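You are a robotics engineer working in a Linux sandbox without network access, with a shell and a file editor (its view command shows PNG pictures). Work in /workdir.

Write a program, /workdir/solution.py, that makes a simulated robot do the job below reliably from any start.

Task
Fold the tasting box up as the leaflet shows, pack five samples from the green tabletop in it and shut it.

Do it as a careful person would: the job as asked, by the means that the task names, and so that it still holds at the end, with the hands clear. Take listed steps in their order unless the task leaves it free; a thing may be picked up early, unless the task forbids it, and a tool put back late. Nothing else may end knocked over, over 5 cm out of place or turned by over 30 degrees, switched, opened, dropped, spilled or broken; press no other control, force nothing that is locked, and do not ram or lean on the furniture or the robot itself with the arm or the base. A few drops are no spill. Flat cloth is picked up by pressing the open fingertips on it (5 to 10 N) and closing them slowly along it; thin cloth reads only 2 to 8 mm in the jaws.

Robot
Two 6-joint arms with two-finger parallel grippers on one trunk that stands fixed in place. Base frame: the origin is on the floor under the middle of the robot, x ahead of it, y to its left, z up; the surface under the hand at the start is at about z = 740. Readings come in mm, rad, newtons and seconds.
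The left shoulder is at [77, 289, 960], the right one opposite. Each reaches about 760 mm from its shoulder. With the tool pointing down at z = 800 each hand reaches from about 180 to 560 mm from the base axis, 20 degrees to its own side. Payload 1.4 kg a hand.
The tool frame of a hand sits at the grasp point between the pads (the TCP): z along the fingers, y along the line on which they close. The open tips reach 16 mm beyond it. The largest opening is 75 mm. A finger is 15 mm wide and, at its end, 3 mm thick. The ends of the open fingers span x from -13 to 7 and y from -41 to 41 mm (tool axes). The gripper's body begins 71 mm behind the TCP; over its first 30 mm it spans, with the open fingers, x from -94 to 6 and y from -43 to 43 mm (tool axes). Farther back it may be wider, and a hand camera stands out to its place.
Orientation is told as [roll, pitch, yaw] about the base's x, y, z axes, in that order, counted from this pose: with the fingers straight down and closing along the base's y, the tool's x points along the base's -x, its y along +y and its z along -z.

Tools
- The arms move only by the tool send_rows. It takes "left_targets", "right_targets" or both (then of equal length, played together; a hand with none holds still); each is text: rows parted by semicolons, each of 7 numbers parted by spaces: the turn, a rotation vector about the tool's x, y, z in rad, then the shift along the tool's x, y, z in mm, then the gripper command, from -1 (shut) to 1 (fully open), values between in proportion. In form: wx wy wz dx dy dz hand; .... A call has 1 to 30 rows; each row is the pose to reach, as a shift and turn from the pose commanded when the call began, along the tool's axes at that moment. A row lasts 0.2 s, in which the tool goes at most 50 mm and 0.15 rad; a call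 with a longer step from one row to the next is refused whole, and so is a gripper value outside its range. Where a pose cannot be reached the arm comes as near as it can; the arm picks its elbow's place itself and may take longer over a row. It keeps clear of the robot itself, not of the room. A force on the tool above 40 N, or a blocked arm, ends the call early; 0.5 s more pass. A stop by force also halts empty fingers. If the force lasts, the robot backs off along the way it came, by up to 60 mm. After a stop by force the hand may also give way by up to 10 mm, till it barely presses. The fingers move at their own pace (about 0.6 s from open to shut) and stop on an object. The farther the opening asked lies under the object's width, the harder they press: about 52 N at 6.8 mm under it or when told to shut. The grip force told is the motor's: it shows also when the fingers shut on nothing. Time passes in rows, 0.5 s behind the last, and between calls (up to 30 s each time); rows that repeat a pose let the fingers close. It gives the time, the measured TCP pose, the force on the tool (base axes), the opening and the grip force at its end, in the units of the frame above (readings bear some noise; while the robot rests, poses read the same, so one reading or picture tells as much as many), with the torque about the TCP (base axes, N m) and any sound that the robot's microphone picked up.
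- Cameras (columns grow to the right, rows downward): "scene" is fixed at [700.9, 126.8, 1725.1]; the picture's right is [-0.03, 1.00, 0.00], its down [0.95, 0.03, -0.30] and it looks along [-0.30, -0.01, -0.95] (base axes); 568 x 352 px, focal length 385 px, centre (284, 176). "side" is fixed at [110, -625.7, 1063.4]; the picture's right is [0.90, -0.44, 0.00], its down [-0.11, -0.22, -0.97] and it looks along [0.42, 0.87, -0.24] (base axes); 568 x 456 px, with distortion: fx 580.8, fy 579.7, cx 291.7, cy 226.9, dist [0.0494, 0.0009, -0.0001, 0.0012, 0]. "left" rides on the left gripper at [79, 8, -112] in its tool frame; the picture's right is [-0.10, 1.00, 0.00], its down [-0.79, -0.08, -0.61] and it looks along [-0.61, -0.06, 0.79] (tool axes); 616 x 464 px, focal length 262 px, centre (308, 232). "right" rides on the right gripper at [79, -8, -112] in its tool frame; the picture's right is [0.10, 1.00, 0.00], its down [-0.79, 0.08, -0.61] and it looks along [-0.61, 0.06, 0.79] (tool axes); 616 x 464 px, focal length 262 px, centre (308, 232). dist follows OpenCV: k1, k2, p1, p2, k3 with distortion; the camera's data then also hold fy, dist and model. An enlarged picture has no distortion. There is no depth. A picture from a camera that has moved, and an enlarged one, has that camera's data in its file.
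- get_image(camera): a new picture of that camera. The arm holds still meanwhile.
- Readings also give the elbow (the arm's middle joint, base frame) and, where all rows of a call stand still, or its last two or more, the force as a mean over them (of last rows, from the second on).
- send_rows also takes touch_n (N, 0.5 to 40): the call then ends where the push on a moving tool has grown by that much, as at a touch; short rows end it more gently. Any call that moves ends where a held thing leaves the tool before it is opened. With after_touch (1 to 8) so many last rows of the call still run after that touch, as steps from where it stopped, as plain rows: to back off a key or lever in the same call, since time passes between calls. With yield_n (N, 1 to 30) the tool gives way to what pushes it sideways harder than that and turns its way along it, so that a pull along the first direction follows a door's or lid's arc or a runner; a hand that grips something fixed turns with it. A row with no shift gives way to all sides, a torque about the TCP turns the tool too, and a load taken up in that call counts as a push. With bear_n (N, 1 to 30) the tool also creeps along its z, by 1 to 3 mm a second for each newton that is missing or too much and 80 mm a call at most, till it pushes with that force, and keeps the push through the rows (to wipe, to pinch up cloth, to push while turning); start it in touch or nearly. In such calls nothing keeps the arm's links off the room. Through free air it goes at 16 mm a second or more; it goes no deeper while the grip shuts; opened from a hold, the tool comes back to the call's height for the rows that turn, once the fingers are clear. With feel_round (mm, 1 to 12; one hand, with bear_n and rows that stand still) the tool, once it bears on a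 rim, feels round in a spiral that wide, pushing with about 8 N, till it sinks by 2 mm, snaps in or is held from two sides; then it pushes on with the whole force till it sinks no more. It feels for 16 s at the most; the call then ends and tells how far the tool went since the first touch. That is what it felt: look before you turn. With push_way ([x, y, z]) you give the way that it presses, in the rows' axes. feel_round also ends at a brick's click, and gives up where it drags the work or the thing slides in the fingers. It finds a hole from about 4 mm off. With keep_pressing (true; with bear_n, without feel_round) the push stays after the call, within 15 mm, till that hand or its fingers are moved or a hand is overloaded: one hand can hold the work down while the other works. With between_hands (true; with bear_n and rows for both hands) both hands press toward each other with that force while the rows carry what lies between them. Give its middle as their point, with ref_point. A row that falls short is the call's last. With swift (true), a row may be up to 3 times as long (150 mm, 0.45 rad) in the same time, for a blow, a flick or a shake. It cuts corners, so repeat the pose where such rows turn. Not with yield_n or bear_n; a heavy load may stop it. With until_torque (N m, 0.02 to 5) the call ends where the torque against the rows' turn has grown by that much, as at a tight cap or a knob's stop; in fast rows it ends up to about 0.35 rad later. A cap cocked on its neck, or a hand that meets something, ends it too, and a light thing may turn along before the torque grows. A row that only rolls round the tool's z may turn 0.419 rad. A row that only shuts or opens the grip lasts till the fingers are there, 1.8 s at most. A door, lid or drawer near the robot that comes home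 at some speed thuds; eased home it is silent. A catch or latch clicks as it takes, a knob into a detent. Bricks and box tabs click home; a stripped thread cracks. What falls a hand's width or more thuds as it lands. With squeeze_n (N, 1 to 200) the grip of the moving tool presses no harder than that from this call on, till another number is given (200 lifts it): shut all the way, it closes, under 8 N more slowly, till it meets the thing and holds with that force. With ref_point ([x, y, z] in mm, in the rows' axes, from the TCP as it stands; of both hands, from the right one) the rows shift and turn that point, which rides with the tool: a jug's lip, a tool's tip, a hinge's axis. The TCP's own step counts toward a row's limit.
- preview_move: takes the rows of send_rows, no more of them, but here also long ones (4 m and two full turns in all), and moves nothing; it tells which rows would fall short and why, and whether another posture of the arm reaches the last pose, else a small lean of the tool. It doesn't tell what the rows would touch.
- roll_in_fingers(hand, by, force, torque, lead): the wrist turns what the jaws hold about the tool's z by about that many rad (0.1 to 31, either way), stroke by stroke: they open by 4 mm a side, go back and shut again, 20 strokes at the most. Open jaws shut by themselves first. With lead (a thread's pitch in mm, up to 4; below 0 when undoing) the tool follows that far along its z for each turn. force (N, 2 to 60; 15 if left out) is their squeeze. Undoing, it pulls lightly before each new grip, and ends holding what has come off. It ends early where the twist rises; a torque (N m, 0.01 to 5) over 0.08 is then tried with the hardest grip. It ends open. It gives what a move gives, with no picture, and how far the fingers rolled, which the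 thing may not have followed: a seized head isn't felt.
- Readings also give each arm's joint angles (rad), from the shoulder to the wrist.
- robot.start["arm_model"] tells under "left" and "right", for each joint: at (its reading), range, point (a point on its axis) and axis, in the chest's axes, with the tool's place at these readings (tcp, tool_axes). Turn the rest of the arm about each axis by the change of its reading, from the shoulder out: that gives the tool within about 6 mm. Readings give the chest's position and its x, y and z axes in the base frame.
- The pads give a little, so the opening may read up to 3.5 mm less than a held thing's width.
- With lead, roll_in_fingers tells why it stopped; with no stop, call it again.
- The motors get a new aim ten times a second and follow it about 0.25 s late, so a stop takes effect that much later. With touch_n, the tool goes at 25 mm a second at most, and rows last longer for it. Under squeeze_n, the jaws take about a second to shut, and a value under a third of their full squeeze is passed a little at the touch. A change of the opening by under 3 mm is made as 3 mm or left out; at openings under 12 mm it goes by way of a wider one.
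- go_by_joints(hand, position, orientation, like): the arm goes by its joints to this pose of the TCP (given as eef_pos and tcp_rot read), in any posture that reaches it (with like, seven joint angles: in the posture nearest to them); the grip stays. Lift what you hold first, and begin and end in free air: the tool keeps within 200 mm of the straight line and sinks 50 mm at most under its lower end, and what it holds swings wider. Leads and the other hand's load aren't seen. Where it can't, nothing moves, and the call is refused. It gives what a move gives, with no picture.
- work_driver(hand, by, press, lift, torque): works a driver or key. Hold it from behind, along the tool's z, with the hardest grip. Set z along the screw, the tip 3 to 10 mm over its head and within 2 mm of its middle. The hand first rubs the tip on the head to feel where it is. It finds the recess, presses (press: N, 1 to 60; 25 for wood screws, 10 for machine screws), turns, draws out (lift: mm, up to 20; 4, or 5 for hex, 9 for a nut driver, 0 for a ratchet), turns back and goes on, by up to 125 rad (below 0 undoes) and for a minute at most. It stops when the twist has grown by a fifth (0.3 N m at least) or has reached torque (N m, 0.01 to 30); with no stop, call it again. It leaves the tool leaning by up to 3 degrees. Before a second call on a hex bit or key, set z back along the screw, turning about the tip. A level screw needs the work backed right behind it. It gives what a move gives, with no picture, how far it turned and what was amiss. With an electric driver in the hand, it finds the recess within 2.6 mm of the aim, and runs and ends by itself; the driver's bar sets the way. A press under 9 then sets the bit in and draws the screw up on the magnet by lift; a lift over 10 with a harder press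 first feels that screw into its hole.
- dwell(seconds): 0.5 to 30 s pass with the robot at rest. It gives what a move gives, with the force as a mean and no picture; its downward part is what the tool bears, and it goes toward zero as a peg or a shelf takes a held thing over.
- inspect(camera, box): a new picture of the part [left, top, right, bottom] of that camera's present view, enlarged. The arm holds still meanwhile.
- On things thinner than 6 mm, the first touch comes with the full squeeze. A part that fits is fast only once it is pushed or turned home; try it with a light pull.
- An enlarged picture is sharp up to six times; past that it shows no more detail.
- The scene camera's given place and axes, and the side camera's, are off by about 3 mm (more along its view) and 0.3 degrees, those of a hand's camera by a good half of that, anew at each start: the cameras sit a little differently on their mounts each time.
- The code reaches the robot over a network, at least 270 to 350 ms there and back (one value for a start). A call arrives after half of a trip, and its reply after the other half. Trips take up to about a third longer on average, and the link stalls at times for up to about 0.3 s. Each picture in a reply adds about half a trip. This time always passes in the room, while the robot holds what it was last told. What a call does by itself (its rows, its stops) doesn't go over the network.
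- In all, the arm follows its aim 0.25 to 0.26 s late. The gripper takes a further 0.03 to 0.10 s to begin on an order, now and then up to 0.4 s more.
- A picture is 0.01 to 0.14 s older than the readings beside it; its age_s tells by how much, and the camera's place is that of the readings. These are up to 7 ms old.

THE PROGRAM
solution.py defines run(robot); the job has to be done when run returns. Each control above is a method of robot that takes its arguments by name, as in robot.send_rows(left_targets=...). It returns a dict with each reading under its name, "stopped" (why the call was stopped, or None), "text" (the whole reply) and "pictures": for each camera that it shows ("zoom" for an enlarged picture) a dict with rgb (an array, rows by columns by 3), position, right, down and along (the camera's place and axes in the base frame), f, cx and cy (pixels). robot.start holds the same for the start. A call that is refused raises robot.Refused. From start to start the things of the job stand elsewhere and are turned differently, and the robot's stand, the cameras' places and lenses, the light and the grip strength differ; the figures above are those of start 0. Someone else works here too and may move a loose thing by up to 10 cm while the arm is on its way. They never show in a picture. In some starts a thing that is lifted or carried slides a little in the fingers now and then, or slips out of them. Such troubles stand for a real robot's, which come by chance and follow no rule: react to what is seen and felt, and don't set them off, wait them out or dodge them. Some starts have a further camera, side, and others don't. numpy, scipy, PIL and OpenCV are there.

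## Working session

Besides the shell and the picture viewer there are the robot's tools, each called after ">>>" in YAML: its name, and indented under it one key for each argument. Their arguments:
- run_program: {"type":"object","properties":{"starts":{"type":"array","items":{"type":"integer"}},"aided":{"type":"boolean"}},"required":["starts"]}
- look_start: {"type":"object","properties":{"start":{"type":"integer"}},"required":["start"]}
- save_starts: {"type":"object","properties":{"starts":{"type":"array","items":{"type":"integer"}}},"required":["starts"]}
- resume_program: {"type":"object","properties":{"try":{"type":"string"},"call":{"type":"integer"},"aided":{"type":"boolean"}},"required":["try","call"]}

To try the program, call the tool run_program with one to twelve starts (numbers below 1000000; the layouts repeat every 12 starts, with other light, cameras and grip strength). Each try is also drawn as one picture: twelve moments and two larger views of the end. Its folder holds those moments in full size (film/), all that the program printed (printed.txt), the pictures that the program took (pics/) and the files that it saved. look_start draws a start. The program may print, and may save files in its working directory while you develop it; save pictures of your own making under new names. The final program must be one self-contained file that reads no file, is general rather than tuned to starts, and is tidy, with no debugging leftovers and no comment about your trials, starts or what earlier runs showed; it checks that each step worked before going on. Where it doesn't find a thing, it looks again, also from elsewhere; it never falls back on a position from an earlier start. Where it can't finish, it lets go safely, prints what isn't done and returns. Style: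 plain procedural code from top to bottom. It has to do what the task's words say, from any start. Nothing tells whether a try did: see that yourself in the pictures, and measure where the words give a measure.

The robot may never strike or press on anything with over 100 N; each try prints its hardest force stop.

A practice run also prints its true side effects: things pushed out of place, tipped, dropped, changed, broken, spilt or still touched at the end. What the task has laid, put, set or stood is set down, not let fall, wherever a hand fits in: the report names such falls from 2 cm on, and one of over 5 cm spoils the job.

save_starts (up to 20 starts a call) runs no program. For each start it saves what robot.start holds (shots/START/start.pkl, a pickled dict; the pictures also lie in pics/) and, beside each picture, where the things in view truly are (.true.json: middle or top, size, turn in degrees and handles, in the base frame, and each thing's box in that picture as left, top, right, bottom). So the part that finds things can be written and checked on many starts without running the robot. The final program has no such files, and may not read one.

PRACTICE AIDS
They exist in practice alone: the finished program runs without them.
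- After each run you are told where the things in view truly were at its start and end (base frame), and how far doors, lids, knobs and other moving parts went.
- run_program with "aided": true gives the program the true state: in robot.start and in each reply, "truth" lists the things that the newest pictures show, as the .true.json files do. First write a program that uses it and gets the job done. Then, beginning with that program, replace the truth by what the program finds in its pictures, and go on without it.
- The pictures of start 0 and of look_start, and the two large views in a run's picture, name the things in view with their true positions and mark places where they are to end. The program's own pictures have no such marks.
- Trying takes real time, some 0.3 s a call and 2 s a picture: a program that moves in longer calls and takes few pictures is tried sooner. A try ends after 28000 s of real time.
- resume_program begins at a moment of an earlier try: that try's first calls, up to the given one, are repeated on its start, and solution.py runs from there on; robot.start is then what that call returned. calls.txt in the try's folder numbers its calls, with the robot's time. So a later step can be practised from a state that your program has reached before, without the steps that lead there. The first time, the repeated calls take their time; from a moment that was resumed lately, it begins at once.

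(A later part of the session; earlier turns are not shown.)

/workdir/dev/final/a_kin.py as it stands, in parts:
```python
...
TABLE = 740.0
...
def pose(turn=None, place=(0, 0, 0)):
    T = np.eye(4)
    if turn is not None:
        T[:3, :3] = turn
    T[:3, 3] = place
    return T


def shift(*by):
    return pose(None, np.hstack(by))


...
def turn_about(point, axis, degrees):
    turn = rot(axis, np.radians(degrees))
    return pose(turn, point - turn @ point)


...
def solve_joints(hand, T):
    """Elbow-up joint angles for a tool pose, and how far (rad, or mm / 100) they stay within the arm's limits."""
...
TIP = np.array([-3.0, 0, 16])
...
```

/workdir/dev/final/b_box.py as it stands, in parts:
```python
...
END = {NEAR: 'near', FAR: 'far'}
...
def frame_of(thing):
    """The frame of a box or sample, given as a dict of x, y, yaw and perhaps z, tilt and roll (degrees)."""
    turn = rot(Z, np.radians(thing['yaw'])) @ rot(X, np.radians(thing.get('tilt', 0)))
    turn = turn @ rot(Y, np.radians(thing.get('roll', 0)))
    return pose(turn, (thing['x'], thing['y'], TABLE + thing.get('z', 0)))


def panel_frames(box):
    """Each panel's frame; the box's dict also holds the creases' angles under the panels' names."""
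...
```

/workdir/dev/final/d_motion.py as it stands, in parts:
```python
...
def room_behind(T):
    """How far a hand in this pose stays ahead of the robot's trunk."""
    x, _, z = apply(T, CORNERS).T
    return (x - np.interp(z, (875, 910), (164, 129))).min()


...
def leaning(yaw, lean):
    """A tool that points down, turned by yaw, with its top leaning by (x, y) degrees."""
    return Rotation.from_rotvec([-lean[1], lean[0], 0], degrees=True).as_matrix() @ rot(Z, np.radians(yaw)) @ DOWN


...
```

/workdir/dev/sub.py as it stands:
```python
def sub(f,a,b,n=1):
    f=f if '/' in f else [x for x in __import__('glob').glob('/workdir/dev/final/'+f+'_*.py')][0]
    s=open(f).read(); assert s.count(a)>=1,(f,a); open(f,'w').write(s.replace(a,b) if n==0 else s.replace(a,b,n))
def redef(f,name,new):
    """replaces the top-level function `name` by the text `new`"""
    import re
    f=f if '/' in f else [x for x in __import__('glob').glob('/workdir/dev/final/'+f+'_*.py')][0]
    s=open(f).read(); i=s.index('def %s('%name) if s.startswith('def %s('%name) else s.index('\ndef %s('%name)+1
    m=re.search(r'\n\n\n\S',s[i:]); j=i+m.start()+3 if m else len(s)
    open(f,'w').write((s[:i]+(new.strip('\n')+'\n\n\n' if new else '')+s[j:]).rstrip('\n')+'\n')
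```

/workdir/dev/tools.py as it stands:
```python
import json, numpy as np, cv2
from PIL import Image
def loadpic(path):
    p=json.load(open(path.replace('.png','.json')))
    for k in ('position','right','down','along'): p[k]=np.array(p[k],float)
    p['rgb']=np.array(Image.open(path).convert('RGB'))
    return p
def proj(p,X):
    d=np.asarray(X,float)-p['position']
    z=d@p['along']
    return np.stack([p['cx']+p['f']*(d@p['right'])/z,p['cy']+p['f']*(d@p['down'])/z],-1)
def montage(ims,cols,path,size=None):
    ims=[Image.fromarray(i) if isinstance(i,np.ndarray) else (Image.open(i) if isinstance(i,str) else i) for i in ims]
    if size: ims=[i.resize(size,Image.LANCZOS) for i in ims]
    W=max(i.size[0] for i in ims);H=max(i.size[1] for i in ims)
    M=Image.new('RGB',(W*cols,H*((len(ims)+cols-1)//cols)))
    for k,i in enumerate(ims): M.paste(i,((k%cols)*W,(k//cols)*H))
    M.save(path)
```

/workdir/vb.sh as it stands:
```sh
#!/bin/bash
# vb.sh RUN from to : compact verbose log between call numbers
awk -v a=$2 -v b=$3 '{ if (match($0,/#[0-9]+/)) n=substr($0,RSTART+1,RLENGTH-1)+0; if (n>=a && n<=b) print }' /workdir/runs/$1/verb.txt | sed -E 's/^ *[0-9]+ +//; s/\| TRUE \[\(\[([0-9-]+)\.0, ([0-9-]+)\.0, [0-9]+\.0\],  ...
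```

```bash
cd /workdir
for r in 041 042 043 045; do echo "#### $r"; awk '/^def run\(/{p=1} p' runs/${r}_start0/solution.py | cut -c1-330; done; for r in 041 042 043 044 045; do echo "## $r"; cut -c1-200 runs/${r}_start0/printed.txt | grep -v "^$" | sed -E 's/ +/ /g' | head -0; done
```

```text
#### 041
def run(robot):
    begin(robot); restore(robot, '040')
    try:
        S.box = pose(rot([0, 0, 1], np.radians(55)), [425, 120, 740])
        H = inv(S.box) @ tool([-45, -73, 14], 0, (-33, 0)); G = wing_grip(1)
        both(frame('back', tilted(0), back=58) @ G, tilted(0) @ H, 12); wait(R, 3, 34); glide(R, pose(p=[0, 0, 60]) @ S.aim[R]); play()
        jump(R, S.aim[R]); sync_box(); lid_state()
        glide(R, pose(p=[0, 0, 60]) @ S.box @ H, 30, width=34); glide(R, S.box @ H, 10); wait(R, 1); wait(R, 4, 0); play(squeeze_n=200); show('held', (R,))
        S.box = pose(rot([0, 0, 1], np.radians(55)), [425, 120, 740])
        both(frame('back', tilted(0), back=58) @ G, tilted(0) @ H, 12)
        for b, l, f in ((70, 0, 5), (82, 0, 6), (94, -4, 7), (104, -10, 8)):
            F = frame('lid', back=b, lid=l); X = apply(F, [0, 127.7, 0]); f = F[:3, 2] * f
            TL, TR = F @ G, S.box @ H
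            glide(L, TL, 99, 1, push=at_point(TL, f, X), rows=4); glide(R, TR, 99, 1, push=at_point(TR, -f, X) + at_point(TR, np.array([0, 0, -6]), TR[:3, 3]), rows=4)
            wait(L, 1); play(); show('b%d' % b, (L, R)); lid_state(true_pose())
        zoom('side', [0, 60, 110], 420); S.robot.dwell(seconds=5)
        for t, b, l in ((0, 75, 5), (0, 55, 10), (10, 45, 15)): both(frame('lid', tilted(t), back=b, lid=l) @ G, tilted(t) @ H, 12)
        wait(L, 1); play(); show('relaxed', (L, R)); lid_state(true_pose())
        wing2(1, tilted(10), dict(back=45, lid=15)); lid_state(true_pose())
        zoom('side', [0, 60, 110], 420)
    finally:
        save()


#### 042
def run(robot):
    begin(robot); restore(robot, '041')
    try:
        H = inv(S.box) @ tool([-45, -73, 14], 0, (-33, 0))
        ang = dict(back=S.ang['back'], lid=S.ang['lid'])
        glide(L, S.aim[L] @ pose(p=[0, 0, -45]), 25); play()
        S.box = pose(rot([0, 0, 1], np.radians(55)), [460, 105, 740])
        glide(R, tilted(12) @ H, 10, 0.05); wait(R, 2)
        F = frame('lid', tilted(12), **ang)
        for u, a in ((60, 90), (0, 130), (-70, 165)):
            glide(L, F @ grip([u, 345, 0], [0, -1, 0], [np.cos(np.radians(a)), 0, np.sin(np.radians(a))]), 30, 0.14, width=60)
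        play(); show('over', (L, R))
        B = true_pose(); a = lid_state(B); ang = dict(back=a['back'], lid=a['lid'])
        T = frame('lid', B, **ang) @ wing_grip(-1)
        glide(L, T @ pose(p=[0, 0, -85]), 20); glide(L, T, 12); wait(L, 1); wait(L, 4, 0); play(squeeze_n=200); show('pinched N=%.0f' % S.last['left_grasp_force'])
        wing2(-1, B, ang); lid_state(true_pose())
        zoom('side', [0, 60, 110], 420)
    finally:
        save()


#### 043
def run(robot):
    begin(robot); restore(robot, '042')
    try:
        H = inv(S.box) @ tool([-45, -73, 14], 0, (-33, 0))
        glide(L, S.aim[L] @ pose(p=[0, 0, -45]), 25)
        F = frame('lid', tilted(12), back=42, lid=11)
        for u, a in ((-70, 150), (0, 100), (30, 50)):
            glide(L, F @ grip([u, 350, 0], [0, -1, 0], [np.cos(np.radians(a)), 0, np.sin(np.radians(a))]), 30, 0.14, width=60)
        play()
        S.box = pose(rot([0, 0, 1], np.radians(0)), [425, 75, 740])
        glide(R, S.box @ H, 10, 0.05); wait(R, 2); play(); show('moved', (R,)); sync_box()
        flap(lid_state(true_pose()))
        glide(L, tool([-20, 280, 215], 0, (-22, 20)), 30); wait(R, 3, 34); glide(R, pose(p=[0, 0, 75]) @ S.aim[R], 20); play(); sync_box(); show('free', (L, R))
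        zoom('side', [0, 60, 110], 420)
        sm = [([363, -113], -84), ([447, -107], -86), ([502, -109], -87), ([547, -97], -93), ([621, -152], -75)]
        for (c, yaw), (u0, u1) in zip(sm, ((55, 62), (20, 38), (-5, 9), (-34, -20), (-60, -56))):
            pack_one(c, yaw, u0, u1)
        glide(R, tool([0, -150, 100], 45, (0, -30)), 30); play(); print(samples()); lid_state(true_pose())
        zoom('scene', [0, 0, 40], 400)
    finally:
        save()


#### 045
def run(robot):
    begin(robot); restore(robot, '044'); sync_box()
    try:
        w = 64; UL = -12
        def left(b, l, r, lean, F, off=0, rows=4):
            p, n = on('lid', r, back=b, lid=l)
            glide(L, tool(p - off * n, 0, (UL, lean), trail(w)), 30, 0.14, push=way(F * n), at=trail(w), width=w, rows=rows)
        def right(p, F=(0, 0, 0), lean=-45, rows=1, mm=20):
            glide(R, tool(p, 0, (-10, lean)), mm, 0.14, push=way(F), width=0, rows=rows)
        left(90, 77, 47, 43, 0, 25); left(91, 80, 47, 43, 4); right([0, -90, 95]); right([0, -80, 62]); right([0, -70, 62], mm=4); wait(R, 1); play(); show('ready', (L, R)); lid_state(true_pose())
        for v, F in ((-65, 5), (-62, 8), (-59, 9), (-56, 10), (-53, 10)):
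            right([0, v, 62], (0, F, 0), rows=2); wait(R, 2); play(); show('v%d' % v, (L, R)); a = lid_state(true_pose())
            if a['lid'] > 79: break
        left(91, 86, 46, 41, 8); wait(L, 2); play(); show('l86', (L, R)); lid_state(true_pose())
        right([0, -80, 66], rows=3); right([0, -80, 90]); right([0, -48, 85], lean=-20); play(); show('out', (L, R)); lid_state(true_pose())
        right([0, -48, 54], (0, 0, -10), -20, mm=5); left(91, 90, 45, 40, 6, rows=7); wait(L, 2); play(); show('down', (L, R)); lid_state(true_pose()); zoom('side', [0, 0, 40], 360)
        left(91, 90, 45, 40, 0); glide(L, S.aim[L] @ pose(p=[0, 0, -60]), 15); play(); show('left off', (L, R)); lid_state(true_pose())
        right([0, -48, 56], lean=-20, rows=2); right([0, -48, 120], lean=-20); wait(R, 5); play(); show('off', (L, R)); lid_state(true_pose())
        S.last = S.robot.dwell(seconds=15); show('later'); lid_state(true_pose()); zoom('side', [0, 0, 40], 360)
    finally:
        save()


## 041
## 042
## 043
## 044
## 045
```

```bash
cd /workdir && for r in 041 044 045; do echo "## $r"; grep -v "^$" runs/${r}_start0/printed.txt | sed -E 's/ +/ /g; s/\[ /[/g; s/\.0//g' | cut -c1-190 | head -34; done
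```

```text
## 041
restored at 455.1 455.1
jump None [-0.6 -5.3 -6.8] 459.1
 state {'back': 33, 'lid': 25.9, 'flap': -1.3, 'far wing': -1.8, 'near wing': 0} ['lid', 'flap', 'far wing']
held: r[-49 -73 12] err[-4 0 -2] F[0 0 3] w8 | nfe=90 fw=-2 front=90 inner=98 top=82 ns=90 lid=26 ffe=90 ([438, 109, 742], 54, 0)
b70: l[119 122 152] err[-1 -6 10] F[-11 0 -1] w2 r[-53 -81 10] err[-8 -8 -4] F[2 -6 11] w8 | nfe=90 fw=-5 front=90 inner=98 top=82 ns=90 lid=12 ffe=90 ([440, 111, 741], 52, 0)
 state {'back': 57.7, 'lid': 12.3, 'flap': -1.3, 'far wing': -5, 'near wing': 0} ['lid', 'flap', 'far wing']
b82: l[120 85 164] err[1 -13 14] F[-14 2 1] w2 r[-52 -80 11] err[-7 -7 -3] F[1 -7 10] w8 | nfe=90 fw=-6 front=90 inner=98 top=82 ns=90 lid=7 ffe=90 ([440, 112, 741], 52, 0)
 state {'back': 74.8, 'lid': 7.1, 'flap': -1.3, 'far wing': -5.9, 'near wing': 0} ['lid', 'flap', 'far wing']
b94: l[120 53 168] err[0 -20 16] F[-15 2 2] w3 r[-51 -78 11] err[-6 -5 -3] F[3 -6 11] w9 | nfe=90 fw=-6 front=90 inner=98 top=82 ns=90 ffe=90 ([440, 113, 741], 51, 0)
 state {'back': 90.2, 'lid': -0.1, 'flap': -1.3, 'far wing': -6.3, 'near wing': 0} ['lid', 'flap', 'far wing']
b104: l[119 34 166] err[-1 -23 16] F[-17 1 2] w4 r[-51 -78 11] err[-6 -5 -3] F[4 -7 9] w9 | nfe=90 fw=-6 front=90 inner=98 top=82 ns=90 lid=9 ffe=90 ([440, 113, 741], 51, 0)
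 state {'back': 90.4, 'lid': 8.6, 'flap': -1.3, 'far wing': -6.1, 'near wing': 0} ['lid', 'flap', 'far wing']
relaxed: l[117 137 168] err[-3 0 4] F[-8 -1 0] w2 r[-46 -84 13] err[-1 -8 -1] F[-8 -5 1] w8 | nfe=90 front=90 inner=98 top=82 ns=90 lid=15 ffe=90 ([438, 116, 751], 54, 7)
 state {'back': 45.9, 'lid': 15.4, 'flap': -1.3, 'far wing': -1.4, 'near wing': 0} ['lid', 'flap', 'far wing']
rolled: l[73 133 174] err[5 7 7] F[7 1 3] w2 r[-47 -83 13] err[-2 -7 -1] F[-6 -6 1] w8 | nfe=90 fw=150 front=90 inner=99 top=82 ns=90 lf=-14 lid=16 ffe=90 ([434, 115, 752], 56, 7)
left: l[91 120 224] err[-3 1 2] F[0 -1 -4] w30 | nfe=90 front=90 inner=99 top=82 ns=90 fw=90 ffe=90 lid=10 ([437, 117, 754], 54, 9)
 state {'back': 43, 'lid': 10.5, 'flap': -1.4, 'far wing': 89.6, 'near wing': 0} ['lid', 'flap', 'far wing']
## 044
restored at 638 638.4
 state {'back': 40.1, 'lid': 9.7, 'flap': 49.1, 'far wing': 89.3, 'near wing': 89.8} ['lid', 'flap', 'near wing']
ready: l[-7 180 48] err[-10 -1 2] F[0 0 3] w64 r[0 -82 25] err[0 -2 0] F[-6 -3 4] w0 | front=90 inner=98 top=81 lid=10 nfe=90 ffe=90 nw=90 back=40 lf=49 ([429, 73, 741], 0, 0)
l35: l[-9 63 71] err[-12 -3 0] F[0 3 5] w64 r[1 -81 26] err[1 -1 1] F[-5 -3 3] w0 | front=90 inner=98 top=81 lid=38 back=90 nfe=90 ffe=90 nbe=90 nw=90 ([429, 73, 741], 0, 0)
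 state {'back': 90.6, 'lid': 38.4, 'flap': 49.1, 'far wing': 89.3, 'near wing': 89.8} ['back', 'lid', 'near wing']
l55: l[-7 57 56] err[-10 1 -2] F[4 4 2] w64 r[1 -81 26] err[1 -1 1] F[-5 -3 4] w0 | front=90 inner=98 top=81 back=90 lid=55 nfe=90 nbe=90 ffe=90 fbe=90 ([429, 71, 741], 0, 0)
 state {'back': 90.4, 'lid': 55.2, 'flap': 49.1, 'far wing': 89.3, 'near wing': 89.8} ['back', 'lid']
f100: l[-7 58 52] err[-9 2 -6] F[3 3 2] w64 r[-3 -60 101] err[-3 -6 -8] F[-7 -9 3] w0 | lf=92 back=88 top=81 lid=63 nbe=90 inner=98 front=90 fbe=90 nfe=90 ([429, 71, 741], 0, 0)
 state {'back': 88.4, 'lid': 62.9, 'flap': 91.8, 'far wing': 89.3, 'near wing': 89.8} ['back', 'lid', 'flap']
l73: l[-6 61 45] err[-9 6 -1] F[-2 5 2] w64 r[3 -62 74] err[3 0 7] F[2 -6 5] w0 | lf=90 top=81 back=86 inner=98 front=90 lid=77 nbe=89 nfe=90 fbe=89 ([429, 74, 741], 0, 0)
 state {'back': 85.9, 'lid': 76.7, 'flap': 89.5, 'far wing': 89.3, 'near wing': 89.8} ['back', 'lid', 'flap']
l82: l[-7 61 43] err[-9 7 4] F[-5 8 13] w64 r[3 -61 74] err[3 0 7] F[1 -5 5] w0 | lf=90 top=81 back=86 inner=98 front=90 lid=77 nbe=89 nfe=90 fbe=89 ([429, 74, 741], 0, 0)
 state {'back': 86, 'lid': 77.1, 'flap': 90.3, 'far wing': 89.3, 'near wing': 89.8} ['back', 'lid', 'flap']
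out: l[-7 59 43] err[-9 4 4] F[-5 4 12] w64 r[2 -46 97] err[2 6 7] F[-9 -4 0] w0 | back=89 lf=94 top=81 lid=74 nbe=90 inner=98 front=90 fbe=90 nw=89 ([429, 74, 741], 0, 0)
 state {'back': 89, 'lid': 73.9, 'flap': 93.6, 'far wing': 89.3, 'near wing': 88.8} ['back', 'lid', 'flap', 'near wing']
down: l[-7 59 43] err[-9 4 10] F[-5 7 13] w64 r[8 -32 86] err[8 20 32] F[-2 0 19] w0 | back=88 lf=93 lid=74 top=84 nbe=90 inner=95 front=89 fbe=90 nw=89 ([429, 74, 741], 0, 0)
 state {'back': 88.6, 'lid': 74.5, 'flap': 93.2, 'far wing': 89.3, 'near wing': 88.8} ['back', 'lid', 'flap', 'near wing']
left off: l[-11 92 78] err[-2 -1 0] F[4 -1 -3] w64 r[7 -28 84] err[7 24 30] F[-2 1 18] w0 | lf=90 lid=78 top=88 back=86 inner=92 front=89 nbe=89 ffe=90 fw=89 ([430, 73, 741], 0, 0)
 state {'back': 86, 'lid': 77.5, 'flap': 89.9, 'far wing': 89.3, 'near wing': 88.8} ['back', 'lid', 'flap', 'far wing']
off: l[-13 93 78] err[-4 0 0] F[4 -2 -3] w64 r[-3 -66 121] err[-3 4 1] F[-1 1 -4] w0 | lf=90 back=86 top=88 nbe=89 lid=77 inner=92 front=89 fbe=89 nfe=90 ([426, 59, 741], 1, 0)
 state {'back': 86, 'lid': 77.4, 'flap': 90, 'far wing': 89.3, 'near wing': 88.8} ['back', 'lid', 'flap']
later: l[-13 94 79] err[-4 0 1] F[4 0 -3] w64 | lf=90 back=86 top=88 nbe=89 lid=77 inner=92 front=89 fbe=89 nfe=90 ([426, 59, 741], 1, 0)
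 state {'back': 86, 'lid': 77.4, 'flap': 90, 'far wing': 89.3, 'near wing': 88.8} ['back', 'lid', 'flap']
## 045
restored at 683.1 699.3
ready: l[-8 56 43] err[-11 3 3] F[0 4 10] w64 r[2 -74 61] err[2 -4 -1] F[-6 -3 3] w0 | lf=91 top=88 back=87 front=89 inner=92 nbe=89 lid=77 fbe=89 nw=89 ([428, 56, 741], 2, 0)
 state {'back': 86.7, 'lid': 76.8, 'flap': 90.8, 'far wing': 89.3, 'near wing': 88.8} ['back', 'lid', 'flap', 'near wing']
v-65: l[-8 57 38] err[-11 4 -1] F[1 3 7] w64 r[1 -64 64] err[1 1 2] F[-7 -8 4] w0 | top=88 lf=92 back=87 front=89 inner=92 nbe=89 lid=84 fbe=89 nw=89 ([428, 58, 741], 2, 0)
 state {'back': 86.7, 'lid': 84, 'flap': 92.2, 'far wing': 89.3, 'near wing': 88.7} ['back', 'lid', 'flap', 'near wing']
l86: l[-9 59 29] err[-11 5 -7] F[-6 2 8] w64 r[-2 -51 69] err[-2 14 7] F[-6 -2 2] w0 | back=88 top=88 inner=92 front=89 lf=85 nbe=90 lid=95 fbe=90 nw=88 ([428, 60, 741], 1, 0)
 state {'back': 87.8, 'lid': 94.5, 'flap': 85, 'far wing': 89.3, 'near wing': 88.5} ['back', 'lid', 'flap', 'near wing']
out: l[-9 59 29] err[-11 5 -7] F[-4 2 8] w64 r[5 -39 90] err[5 9 5] F[-8 -3 0] w0 | back=88 nbe=89 top=88 lid=95 inner=92 lf=85 front=89 fbe=90 nw=88 ([428, 60, 741], 1, 0)
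 state {'back': 87.8, 'lid': 94.6, 'flap': 85, 'far wing': 89.3, 'near wing': 88.5} ['back', 'lid', 'flap', 'near wing']
down: l[-8 59 28] err[-10 4 -4] F[-6 2 7] w64 r[-15 -61 46] err[-15 -13 -8] F[1 -1 16] w0 | top=89 back=88 inner=92 front=90 lf=83 nbe=90 lid=95 fbe=90 nw=88 ([428, 60, 741], 1, 0)
 state {'back': 87.8, 'lid': 95, 'flap': 83.2, 'far wing': 89.3, 'near wing': 88.5} ['back', 'lid', 'flap', 'near wing']
left off: l[-10 92 78] err[-1 -2 1] F[6 -1 -2] w64 r[-15 -62 46] err[-15 -14 -8] F[0 -1 16] w0 | top=89 inner=92 front=90 lf=83 back=88 lid=95 nbe=90 nw=88 ns=90 ([428, 60, 741], 1, 0)
 state {'back': 87.8, 'lid': 95, 'flap': 83.2, 'far wing': 89.3, 'near wing': 88.5} ['back', 'lid', 'flap', 'near wing']
off: l[-14 93 78] err[-5 -1 1] F[5 -1 -3] w64 r[1 -51 117] err[1 -3 -3] F[-2 -2 -3] w0 | back=88 top=89 nbe=90 inner=92 front=90 lid=95 lf=83 fbe=90 nw=88 ([428, 60, 741], 1, 0)
 state {'back': 87.8, 'lid': 94.9, 'flap': 83.2, 'far wing': 89.3, 'near wing': 88.5} ['back', 'lid', 'flap', 'near wing']
later: l[-14 94 79] err[-5 0 1] F[4 -1 -2] w64 | back=88 top=89 nbe=90 lid=95 inner=92 front=90 lf=83 fbe=90 nw=88 ([428, 60, 741], 1, 0)
 state {'back': 87.8, 'lid': 94.9, 'flap': 83.2, 'far wing': 89.3, 'near wing': 88.5} ['back', 'lid', 'flap', 'near wing']
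```

```bash
cd /workdir && cat > /tmp/m2.py <<'E'
exec(open('/workdir/dev/fin.py').read())
def grip(p, along, wedge):
    z = np.array(along, float) / np.linalg.norm(along); x = -np.array(wedge, float); x -= z * (x @ z); x /= np.linalg.norm(x)
    return pose(np.c_[x, np.cross(z, x), z], p)
def tipped(b,t):
    T=frame_of(b)@turn_about(np.array([0,-78,0]),X,t); return {**b,'x':T[0,3],'y':T[1,3],'z':T[2,3]-TABLE,'tilt':t}
H=pose(leaning(0,(-33,0)),(-45,-73,14))@shift(-TIP)
def wg(s,psi=.2): return grip([s*120,243,0],[-s*np.sin(psi),-np.cos(psi),0],[s,0,0])
FG=grip([45,297,0],[.3,-1,0],[1,0,0])
def m(h,T): return min(solve_joints(h,T)[1]*100,room_behind(T)/2)
def A(b):
    r=[m(R,frame_of(tipped(b,t))@H) for t in (0,40)]
    l=[m(L,panel_frames({**tipped(b,t),'back':k,'lid':l})['lid']@wg(1)@shift(0,0,-d)) for t,k,l,d in ((36,0,0,55),(36,0,0,0),(0,54,0,0),(0,104,-10,0))]
    return min(r),min(l)
def W(s,t):
    def f(b):
        B=tipped(b,t)
        return m(R,frame_of(B)@H),min(m(L,panel_frames({**B,'back':43,'lid':11,END[s]+' wing':a})[END[s]+' wing']@wg(s)@shift(0,0,-d)) for a,d in ((0,85*(s<0)),(0,0),(77,0),(154,0),(88,85)))
    return f
def F(t):
    def f(b):
        B=tipped(b,t)
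        return m(R,frame_of(B)@H),min(m(L,panel_frames({**B,'back':42,'lid':10,'flap':a})['flap']@FG@shift(0,0,-d)) for a,d in ((0,55),(0,0),(50,0),(100,0),(48,50)))
    return f
def chart(name,f,yaws,xs=range(380,490,25),ys=range(60,200,30)):
    print('==',name,'x',*xs,'yaws',*yaws)
    for y in ys:
        row=[]
        for yaw in yaws:
            for x in xs:
                r,l=f(dict(x=x,y=y,yaw=yaw)); v=min(r,l); row.append('%3d%s'%(max(-99,v),'r' if r<l and v<8 else ' '))
            row.append('|')
        print('%4d'%y,*row)
if __name__=='__main__':
    chart('back',A,(10,25,40,55)); chart('far wing t10',W(1,10),(10,25,40,55)); chart('near wing t12',W(-1,12),(25,40,55,70)); chart('near wing t30',W(-1,30),(25,40,55,70)); chart('flap t0',F(0),(-15,0,15,30))
E
python3 /tmp/m2.py
```

```text
== back x 380 405 430 455 480 yaws 10 25 40 55
  60 -57  -59  -82  -99  -99  | -33  -32  -46  -70  -93  |   6   -5  -31  -30  -51  |  -1   11    9   -2  -29  |
  90 -61  -59  -75  -98  -99  | -20  -32  -41  -65  -88  |   7   -3  -32  -30  -48  |  -1   11    9   -1  -30  |
 120 -65  -63  -73  -95  -99  | -15  -33  -38  -61  -85  |   7   -3  -28  -31  -46  |  -1   11    8   -2  -30  |
 150 -69  -66  -87  -99  -99  | -28  -36  -57  -59  -83  |   7   -3  -28  -31  -46  |  -1   11    7   -4  -31  |
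 180 -72  -80  -99  -99  -99  | -45  -64  -60  -59  -83  |  -3   -5  -33  -32  -48  |  -1   11    4   -7  -31  |
== far wing t10 x 380 405 430 455 480 yaws 10 25 40 55
  60 -16  -26  -25  -48  -72  |  17   15   10    2  -15  |  28   27   25   21   16  |  33   33   32   31   28  |
  90 -26  -29  -28  -52  -75  |   6    5    3    2  -19  |  27   26   23   20   15  |  31   32   31   30   28  |
 120 -36  -36  -36  -56  -80  |  -4   -5   -5   -6  -21  |  25   24   22   18   13  |  30   30   30   29   27  |
 150 -47  -46  -46  -63  -86  | -16  -16  -15  -18  -24  |  19   18   18   16   11  |  28   29   29   27   25  |
 180 -58  -56  -55  -70  -93  | -29  -27  -25  -28  -31  |   5    6    7    7    8  |  26   27   27   26   19  |
== near wing t12 x 380 405 430 455 480 yaws 25 40 55 70
  60 -38  -26  -13   -1   10  | -51  -38  -26  -13   -1  | -51  -38  -26  -13   -1  | -39  -27  -14   -2   10  |
  90 -38  -26  -13   -1   -3  | -51  -38  -26  -13   -1  | -51  -38  -26  -13   -1  | -39  -27  -14   -2   10  |
 120 -38  -26  -13  -13  -20  | -51  -38  -26  -13   -1  | -51  -38  -26  -13   -1  | -39  -27  -14   -2   -1r |
 150 -38  -26  -32  -38  -41  | -51  -38  -26  -13   -1  | -51  -38  -26  -13   -1  | -39  -27  -14   -2  -14r |
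 180 -99  -80  -71  -67  -65  | -51  -38  -26  -13   -1  | -51  -38  -26  -13   -1  | -39  -27  -14   -8r -30r |
== near wing t30 x 380 405 430 455 480 yaws 25 40 55 70
  60 -39  -51  -59  -57  -55  | -61  -59  -57  -55  -58  | -58  -56  -54  -63  -78  | -55  -53  -67  -82  -97  |
  90 -31  -36  -46  -59  -57  | -41  -60  -59  -57  -55  | -61  -58  -56  -54  -63  | -57  -56  -53  -66  -82  |
 120 -26  -30  -35  -46  -58  | -33  -39  -54  -59  -57  | -43  -61  -59  -56  -54  | -60  -58  -56  -53  -68  |
 150 -23  -26  -29  -36  -49  | -28  -32  -39  -59  -58  | -34  -42  -61  -58  -56  | -45  -60  -58  -55  -64r |
 180 -21  -23  -26  -30  -38  | -25  -28  -33  -41  -60  | -29  -35  -44  -60  -58  | -36  -47  -60  -57  -76r |
== flap t0 x 380 405 430 455 480 yaws -15 0 15 30
  60  -3r   7  -17  -21  -44  |   5r  17   14    8   -3  | -13  -18  -24  -35  -56  | -29  -35  -43  -55  -78  |
  90  -3r  -5  -24  -31  -53  |   5r  18   30   29   22  |  -1   -5  -10  -18  -31  | -20  -26  -33  -42  -58  |
 120  -5  -27  -28  -42  -63  |   5r  18   27   22   14  |  11    8    3   -2  -11  | -12  -17  -23  -31  -43  |
 150 -20  -34  -33  -54  -75  |   5r  18   17   10   -1  |  15   22   18   13    6  |  -2   -7  -13  -20  -30  |
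 180 -41  -38  -46  -67  -88  |   5r  10    4   -5  -21  |  15   28   34   29   23  |   1    2   -3   -9  -18  |
```

```bash
cd /workdir; ls dev/final; wc -l dev/final/*.py; cat f.sh; cat dev/z_dev.py
```

```text
a_kin.py
b_box.py
c_vision.py
d_motion.py
e_look.py
f_fold.py
h_run.py
  182 dev/final/a_kin.py
   90 dev/final/b_box.py
  199 dev/final/c_vision.py
  194 dev/final/d_motion.py
  240 dev/final/e_look.py
  441 dev/final/f_fold.py
   33 dev/final/h_run.py
 1379 total
#!/bin/bash
# f.sh [extra files]: final pieces + dev wrapper + extras -> solution.py ; f.sh final -> the final program alone
cd /workdir; { for f in dev/final/[a-z]_*.py; do cat $f; echo; echo; done
if [ "$1" != final ]; then cat dev/z_dev.py; echo; for f in "$@"; do cat dev/$f.py; echo; done; fi; } | python3 -c "import sys;print(sys.stdin.read().rstrip())" > solution.py; python3 -m py_compile solution.py
# ================================================================ DEV ONLY
import pickle, copy, time, glob, os, traceback
np.set_printoptions(precision=1, suppress=True, linewidth=200)
LOG, SNAP, VERB = [], [], []
def say(*a):
    VERB.append('%4.0f ' % S.reply['t'] + ' '.join(map(str, a)))
def fmt(b):
    return ' '.join('%s=%.0f' % (''.join(w[0] for w in k.split()) if ' ' in k else k, v) for k, v in b.items() if abs(v) > 0.5 or k in PLACE)
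def state():
    return copy.deepcopy({k: v for k, v in vars(S).items() if k not in ('robot', 'reply', 'overview')})
class Spy:
    def __init__(s, robot): s.r, s.n, s.start, s.Refused = robot, 0, robot.start, robot.Refused
    def __getattr__(s, name):
        def call(**k):
            r = getattr(s.r, name)(**k); s.n += 1
            LOG.append(dict(n=s.n, call=name, r={a: b for a, b in r.items() if a not in ('pictures', 'text')},
                            arm={h: (a.command.copy(), a.aim.copy(), a.slip.copy(), a.push.copy()) for h, a in S.arm.items()}))
            if r.get('pictures'): S.__dict__['_pic'] = list(r['pictures'].values())[0]
            extra = {a: r[a] for a in r if a not in s.start and 'mean' not in a and 'allow' not in a and 'so far' not in a and a not in ('truth', 'taken') and 'times;' not in a}
            if extra or r.get('stopped'): say('#%d' % s.n, name, 'STOP %s' % r['stopped'] if r.get('stopped') else '', extra)
            return r
        return call
def wrap(name, after=None, before=None):
    if name not in globals(): return
    f = globals()[name]
    def g(*a, **k):
        if before: before(*a, **k)
        r = f(*a, **k)
        if after: after(r, *a, **k)
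        return r
    globals()[name] = g
def _took(v, camera, *a, **k):
    p = S.__dict__.pop('_pic')
    if not DRY: LOG[-1]['view'] = dict(cam=camera, png=cv2.imencode('.png', p['rgb'])[1], pic={a: b for a, b in p.items() if a != 'rgb'}, camera=v.camera, cast=S.lens[camera].cast,
                           clear=np.packbits(v.clear > 0), box=dict(getattr(S, 'box', {})))
    v.n = S.robot.n
wrap('take', _took)
def _fitted(r, hand, sightings):
    LOG[-1]['sightings'] = (hand, list(sightings), r)
wrap('fit_errors', _fitted)
def _calibrated(r, hand):
    e = [x for x in LOG if 'sightings' in x][-1]['sightings']
    say('cal', hand, r, len(e[1]), e[2][1], 'fric', S.arm[hand].friction * 1000); say('   ', e[2][0])
wrap('calibrate', _calibrated)
def _looked(r, *hands, **k):
    LOG[-1]['box'] = dict(S.box)
    say('#%d' % S.robot.n, 'look', *[h[0] for h in hands], 'moved %.0f:' % r, fmt(S.box), truth())
wrap('look', _looked)
def truth():
    t = S.reply.get('truth') or []
    s = ' '.join('%s=%.0f' % (''.join(w[0] for w in x['name'][12:].replace('left', 'near').replace('right', 'far').split()), x['now']) for x in t if abs(x.get('now', 0)) > 1)
    return '| TRUE %s %s' % ([(x['centre'], x['yaw'], x.get('tilt')) for x in t if x['name'] == 'tasting box'], s) if t else ''
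def where(h):
    B = frame_of(S.box); a = apply(inv(B) @ here(h), TIP)
    return '%s%s e%s F%s w%.1f N%.0f' % (h[0], a.round().astype(int), (a - apply(inv(B) @ S.arm[h].aim, TIP)).round().astype(int), np.round(S.reply[h + '_wrist_force']).astype(int), opening(h), S.reply[h + '_grasp_force'])
def _play(*a, **k):
    global _hands
    _hands = [h for h in SIGN if S.arm[h].rows]
def _played(r, *a, **k):
    import sys
    f = sys._getframe(2)
    while f.f_code.co_name in ('g', 'dwell', 'take', 'look'): f = f.f_back
    if _hands and hasattr(S, 'set') and f.f_code.co_name not in ('calibrate', 'find_blank'): say('  #%d' % S.robot.n, f.f_code.co_name, *[where(h) for h in _hands], truth())
wrap('play', _played, _play)
wrap('find_samples', lambda r: say('samples', [[round(a[k]) for k in PLACE] for a in S.samples]))
wrap('find_blank', lambda r: say('blank', fmt(r)))
wrap('best_place', lambda r, *a: say('place', fmt(r), 'room %.0f' % room_around(r)))
wrap('survey', lambda r, v: say('table edge', S.table[:, 0, 0].min(), 'left', S.table[:, 0, 1].max()))
def dump():
    pickle.dump(dict(log=LOG, snap=SNAP), open('log.pkl', 'wb')); open('verb.txt', 'w').write('\n'.join(VERB) + '\n')
DRY = False
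def checkpoint(tag):
    play(); SNAP.append(dict(tag=tag, n=S.robot.n, t=S.reply['t'], state=state())); say('==== #%d' % S.robot.n, tag)
def restore(robot):
    """in a resumed try: the state saved by an earlier try at this very moment"""
    key = (round(robot.start['t'], 1), robot.start['left_eef_pos'], robot.start['right_eef_pos'])
    for f in sorted(glob.glob('/workdir/runs/*/snaps.pkl'), reverse=True):
        for c in pickle.load(open(f, 'rb')):
            if abs(c['t'] - key[0]) < 0.35 and np.abs(np.subtract(c['at'], key[1:])).max() < 0.5:
                vars(S).update(c['state']); S.robot, S.reply = Spy(robot), robot.start; S.robot.n = c['n']
                print('restored', f.split('/')[-2], c['tag']); return c['tag']
    raise Exception('no checkpoint at %s' % (key,))
FIRST, LAST = None, None
def run(robot):
    global STEP
    t0 = time.time(); steps_ = [f.__name__ for _, f in STEPS]; times = []
    try:
        if robot.start['t'] > 1: k = steps_.index(restore(robot))
        else: begin(Spy(robot)); note_lenses(robot.start['pictures']); k = 0
        for STEP in steps_[k:]:
            if STEP != steps_[0]: checkpoint(STEP); SNAP[-1]['at'] = (S.reply['left_eef_pos'], S.reply['right_eef_pos']); times.append('%s#%d' % (''.join(w[0] for w in STEP.split('_')), S.robot.n))
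            if STEP == LAST: break
            (globals().get('dry_' + STEP) if DRY and 'dry_' + STEP in globals() else globals()[STEP])()
        else: STEP = 'END'
        play(); print('reached', STEP, *times, 'wall %.0f' % (time.time() - t0))
    except Stuck as why:
        print('STUCK in', STEP, why, *times); say('STUCK', why); let_go()
    except Exception:
        print('CRASH in', STEP, *times, traceback.format_exc()[-700:])
    finally:
        if not DRY: dump(); pickle.dump([c for c in SNAP if 'at' in c], open('snaps.pkl', 'wb'))
def dry_get_ready():
    S.box, S.set, S.doubt = find_blank(), {}, (); survey(S.overview); find_samples()
```

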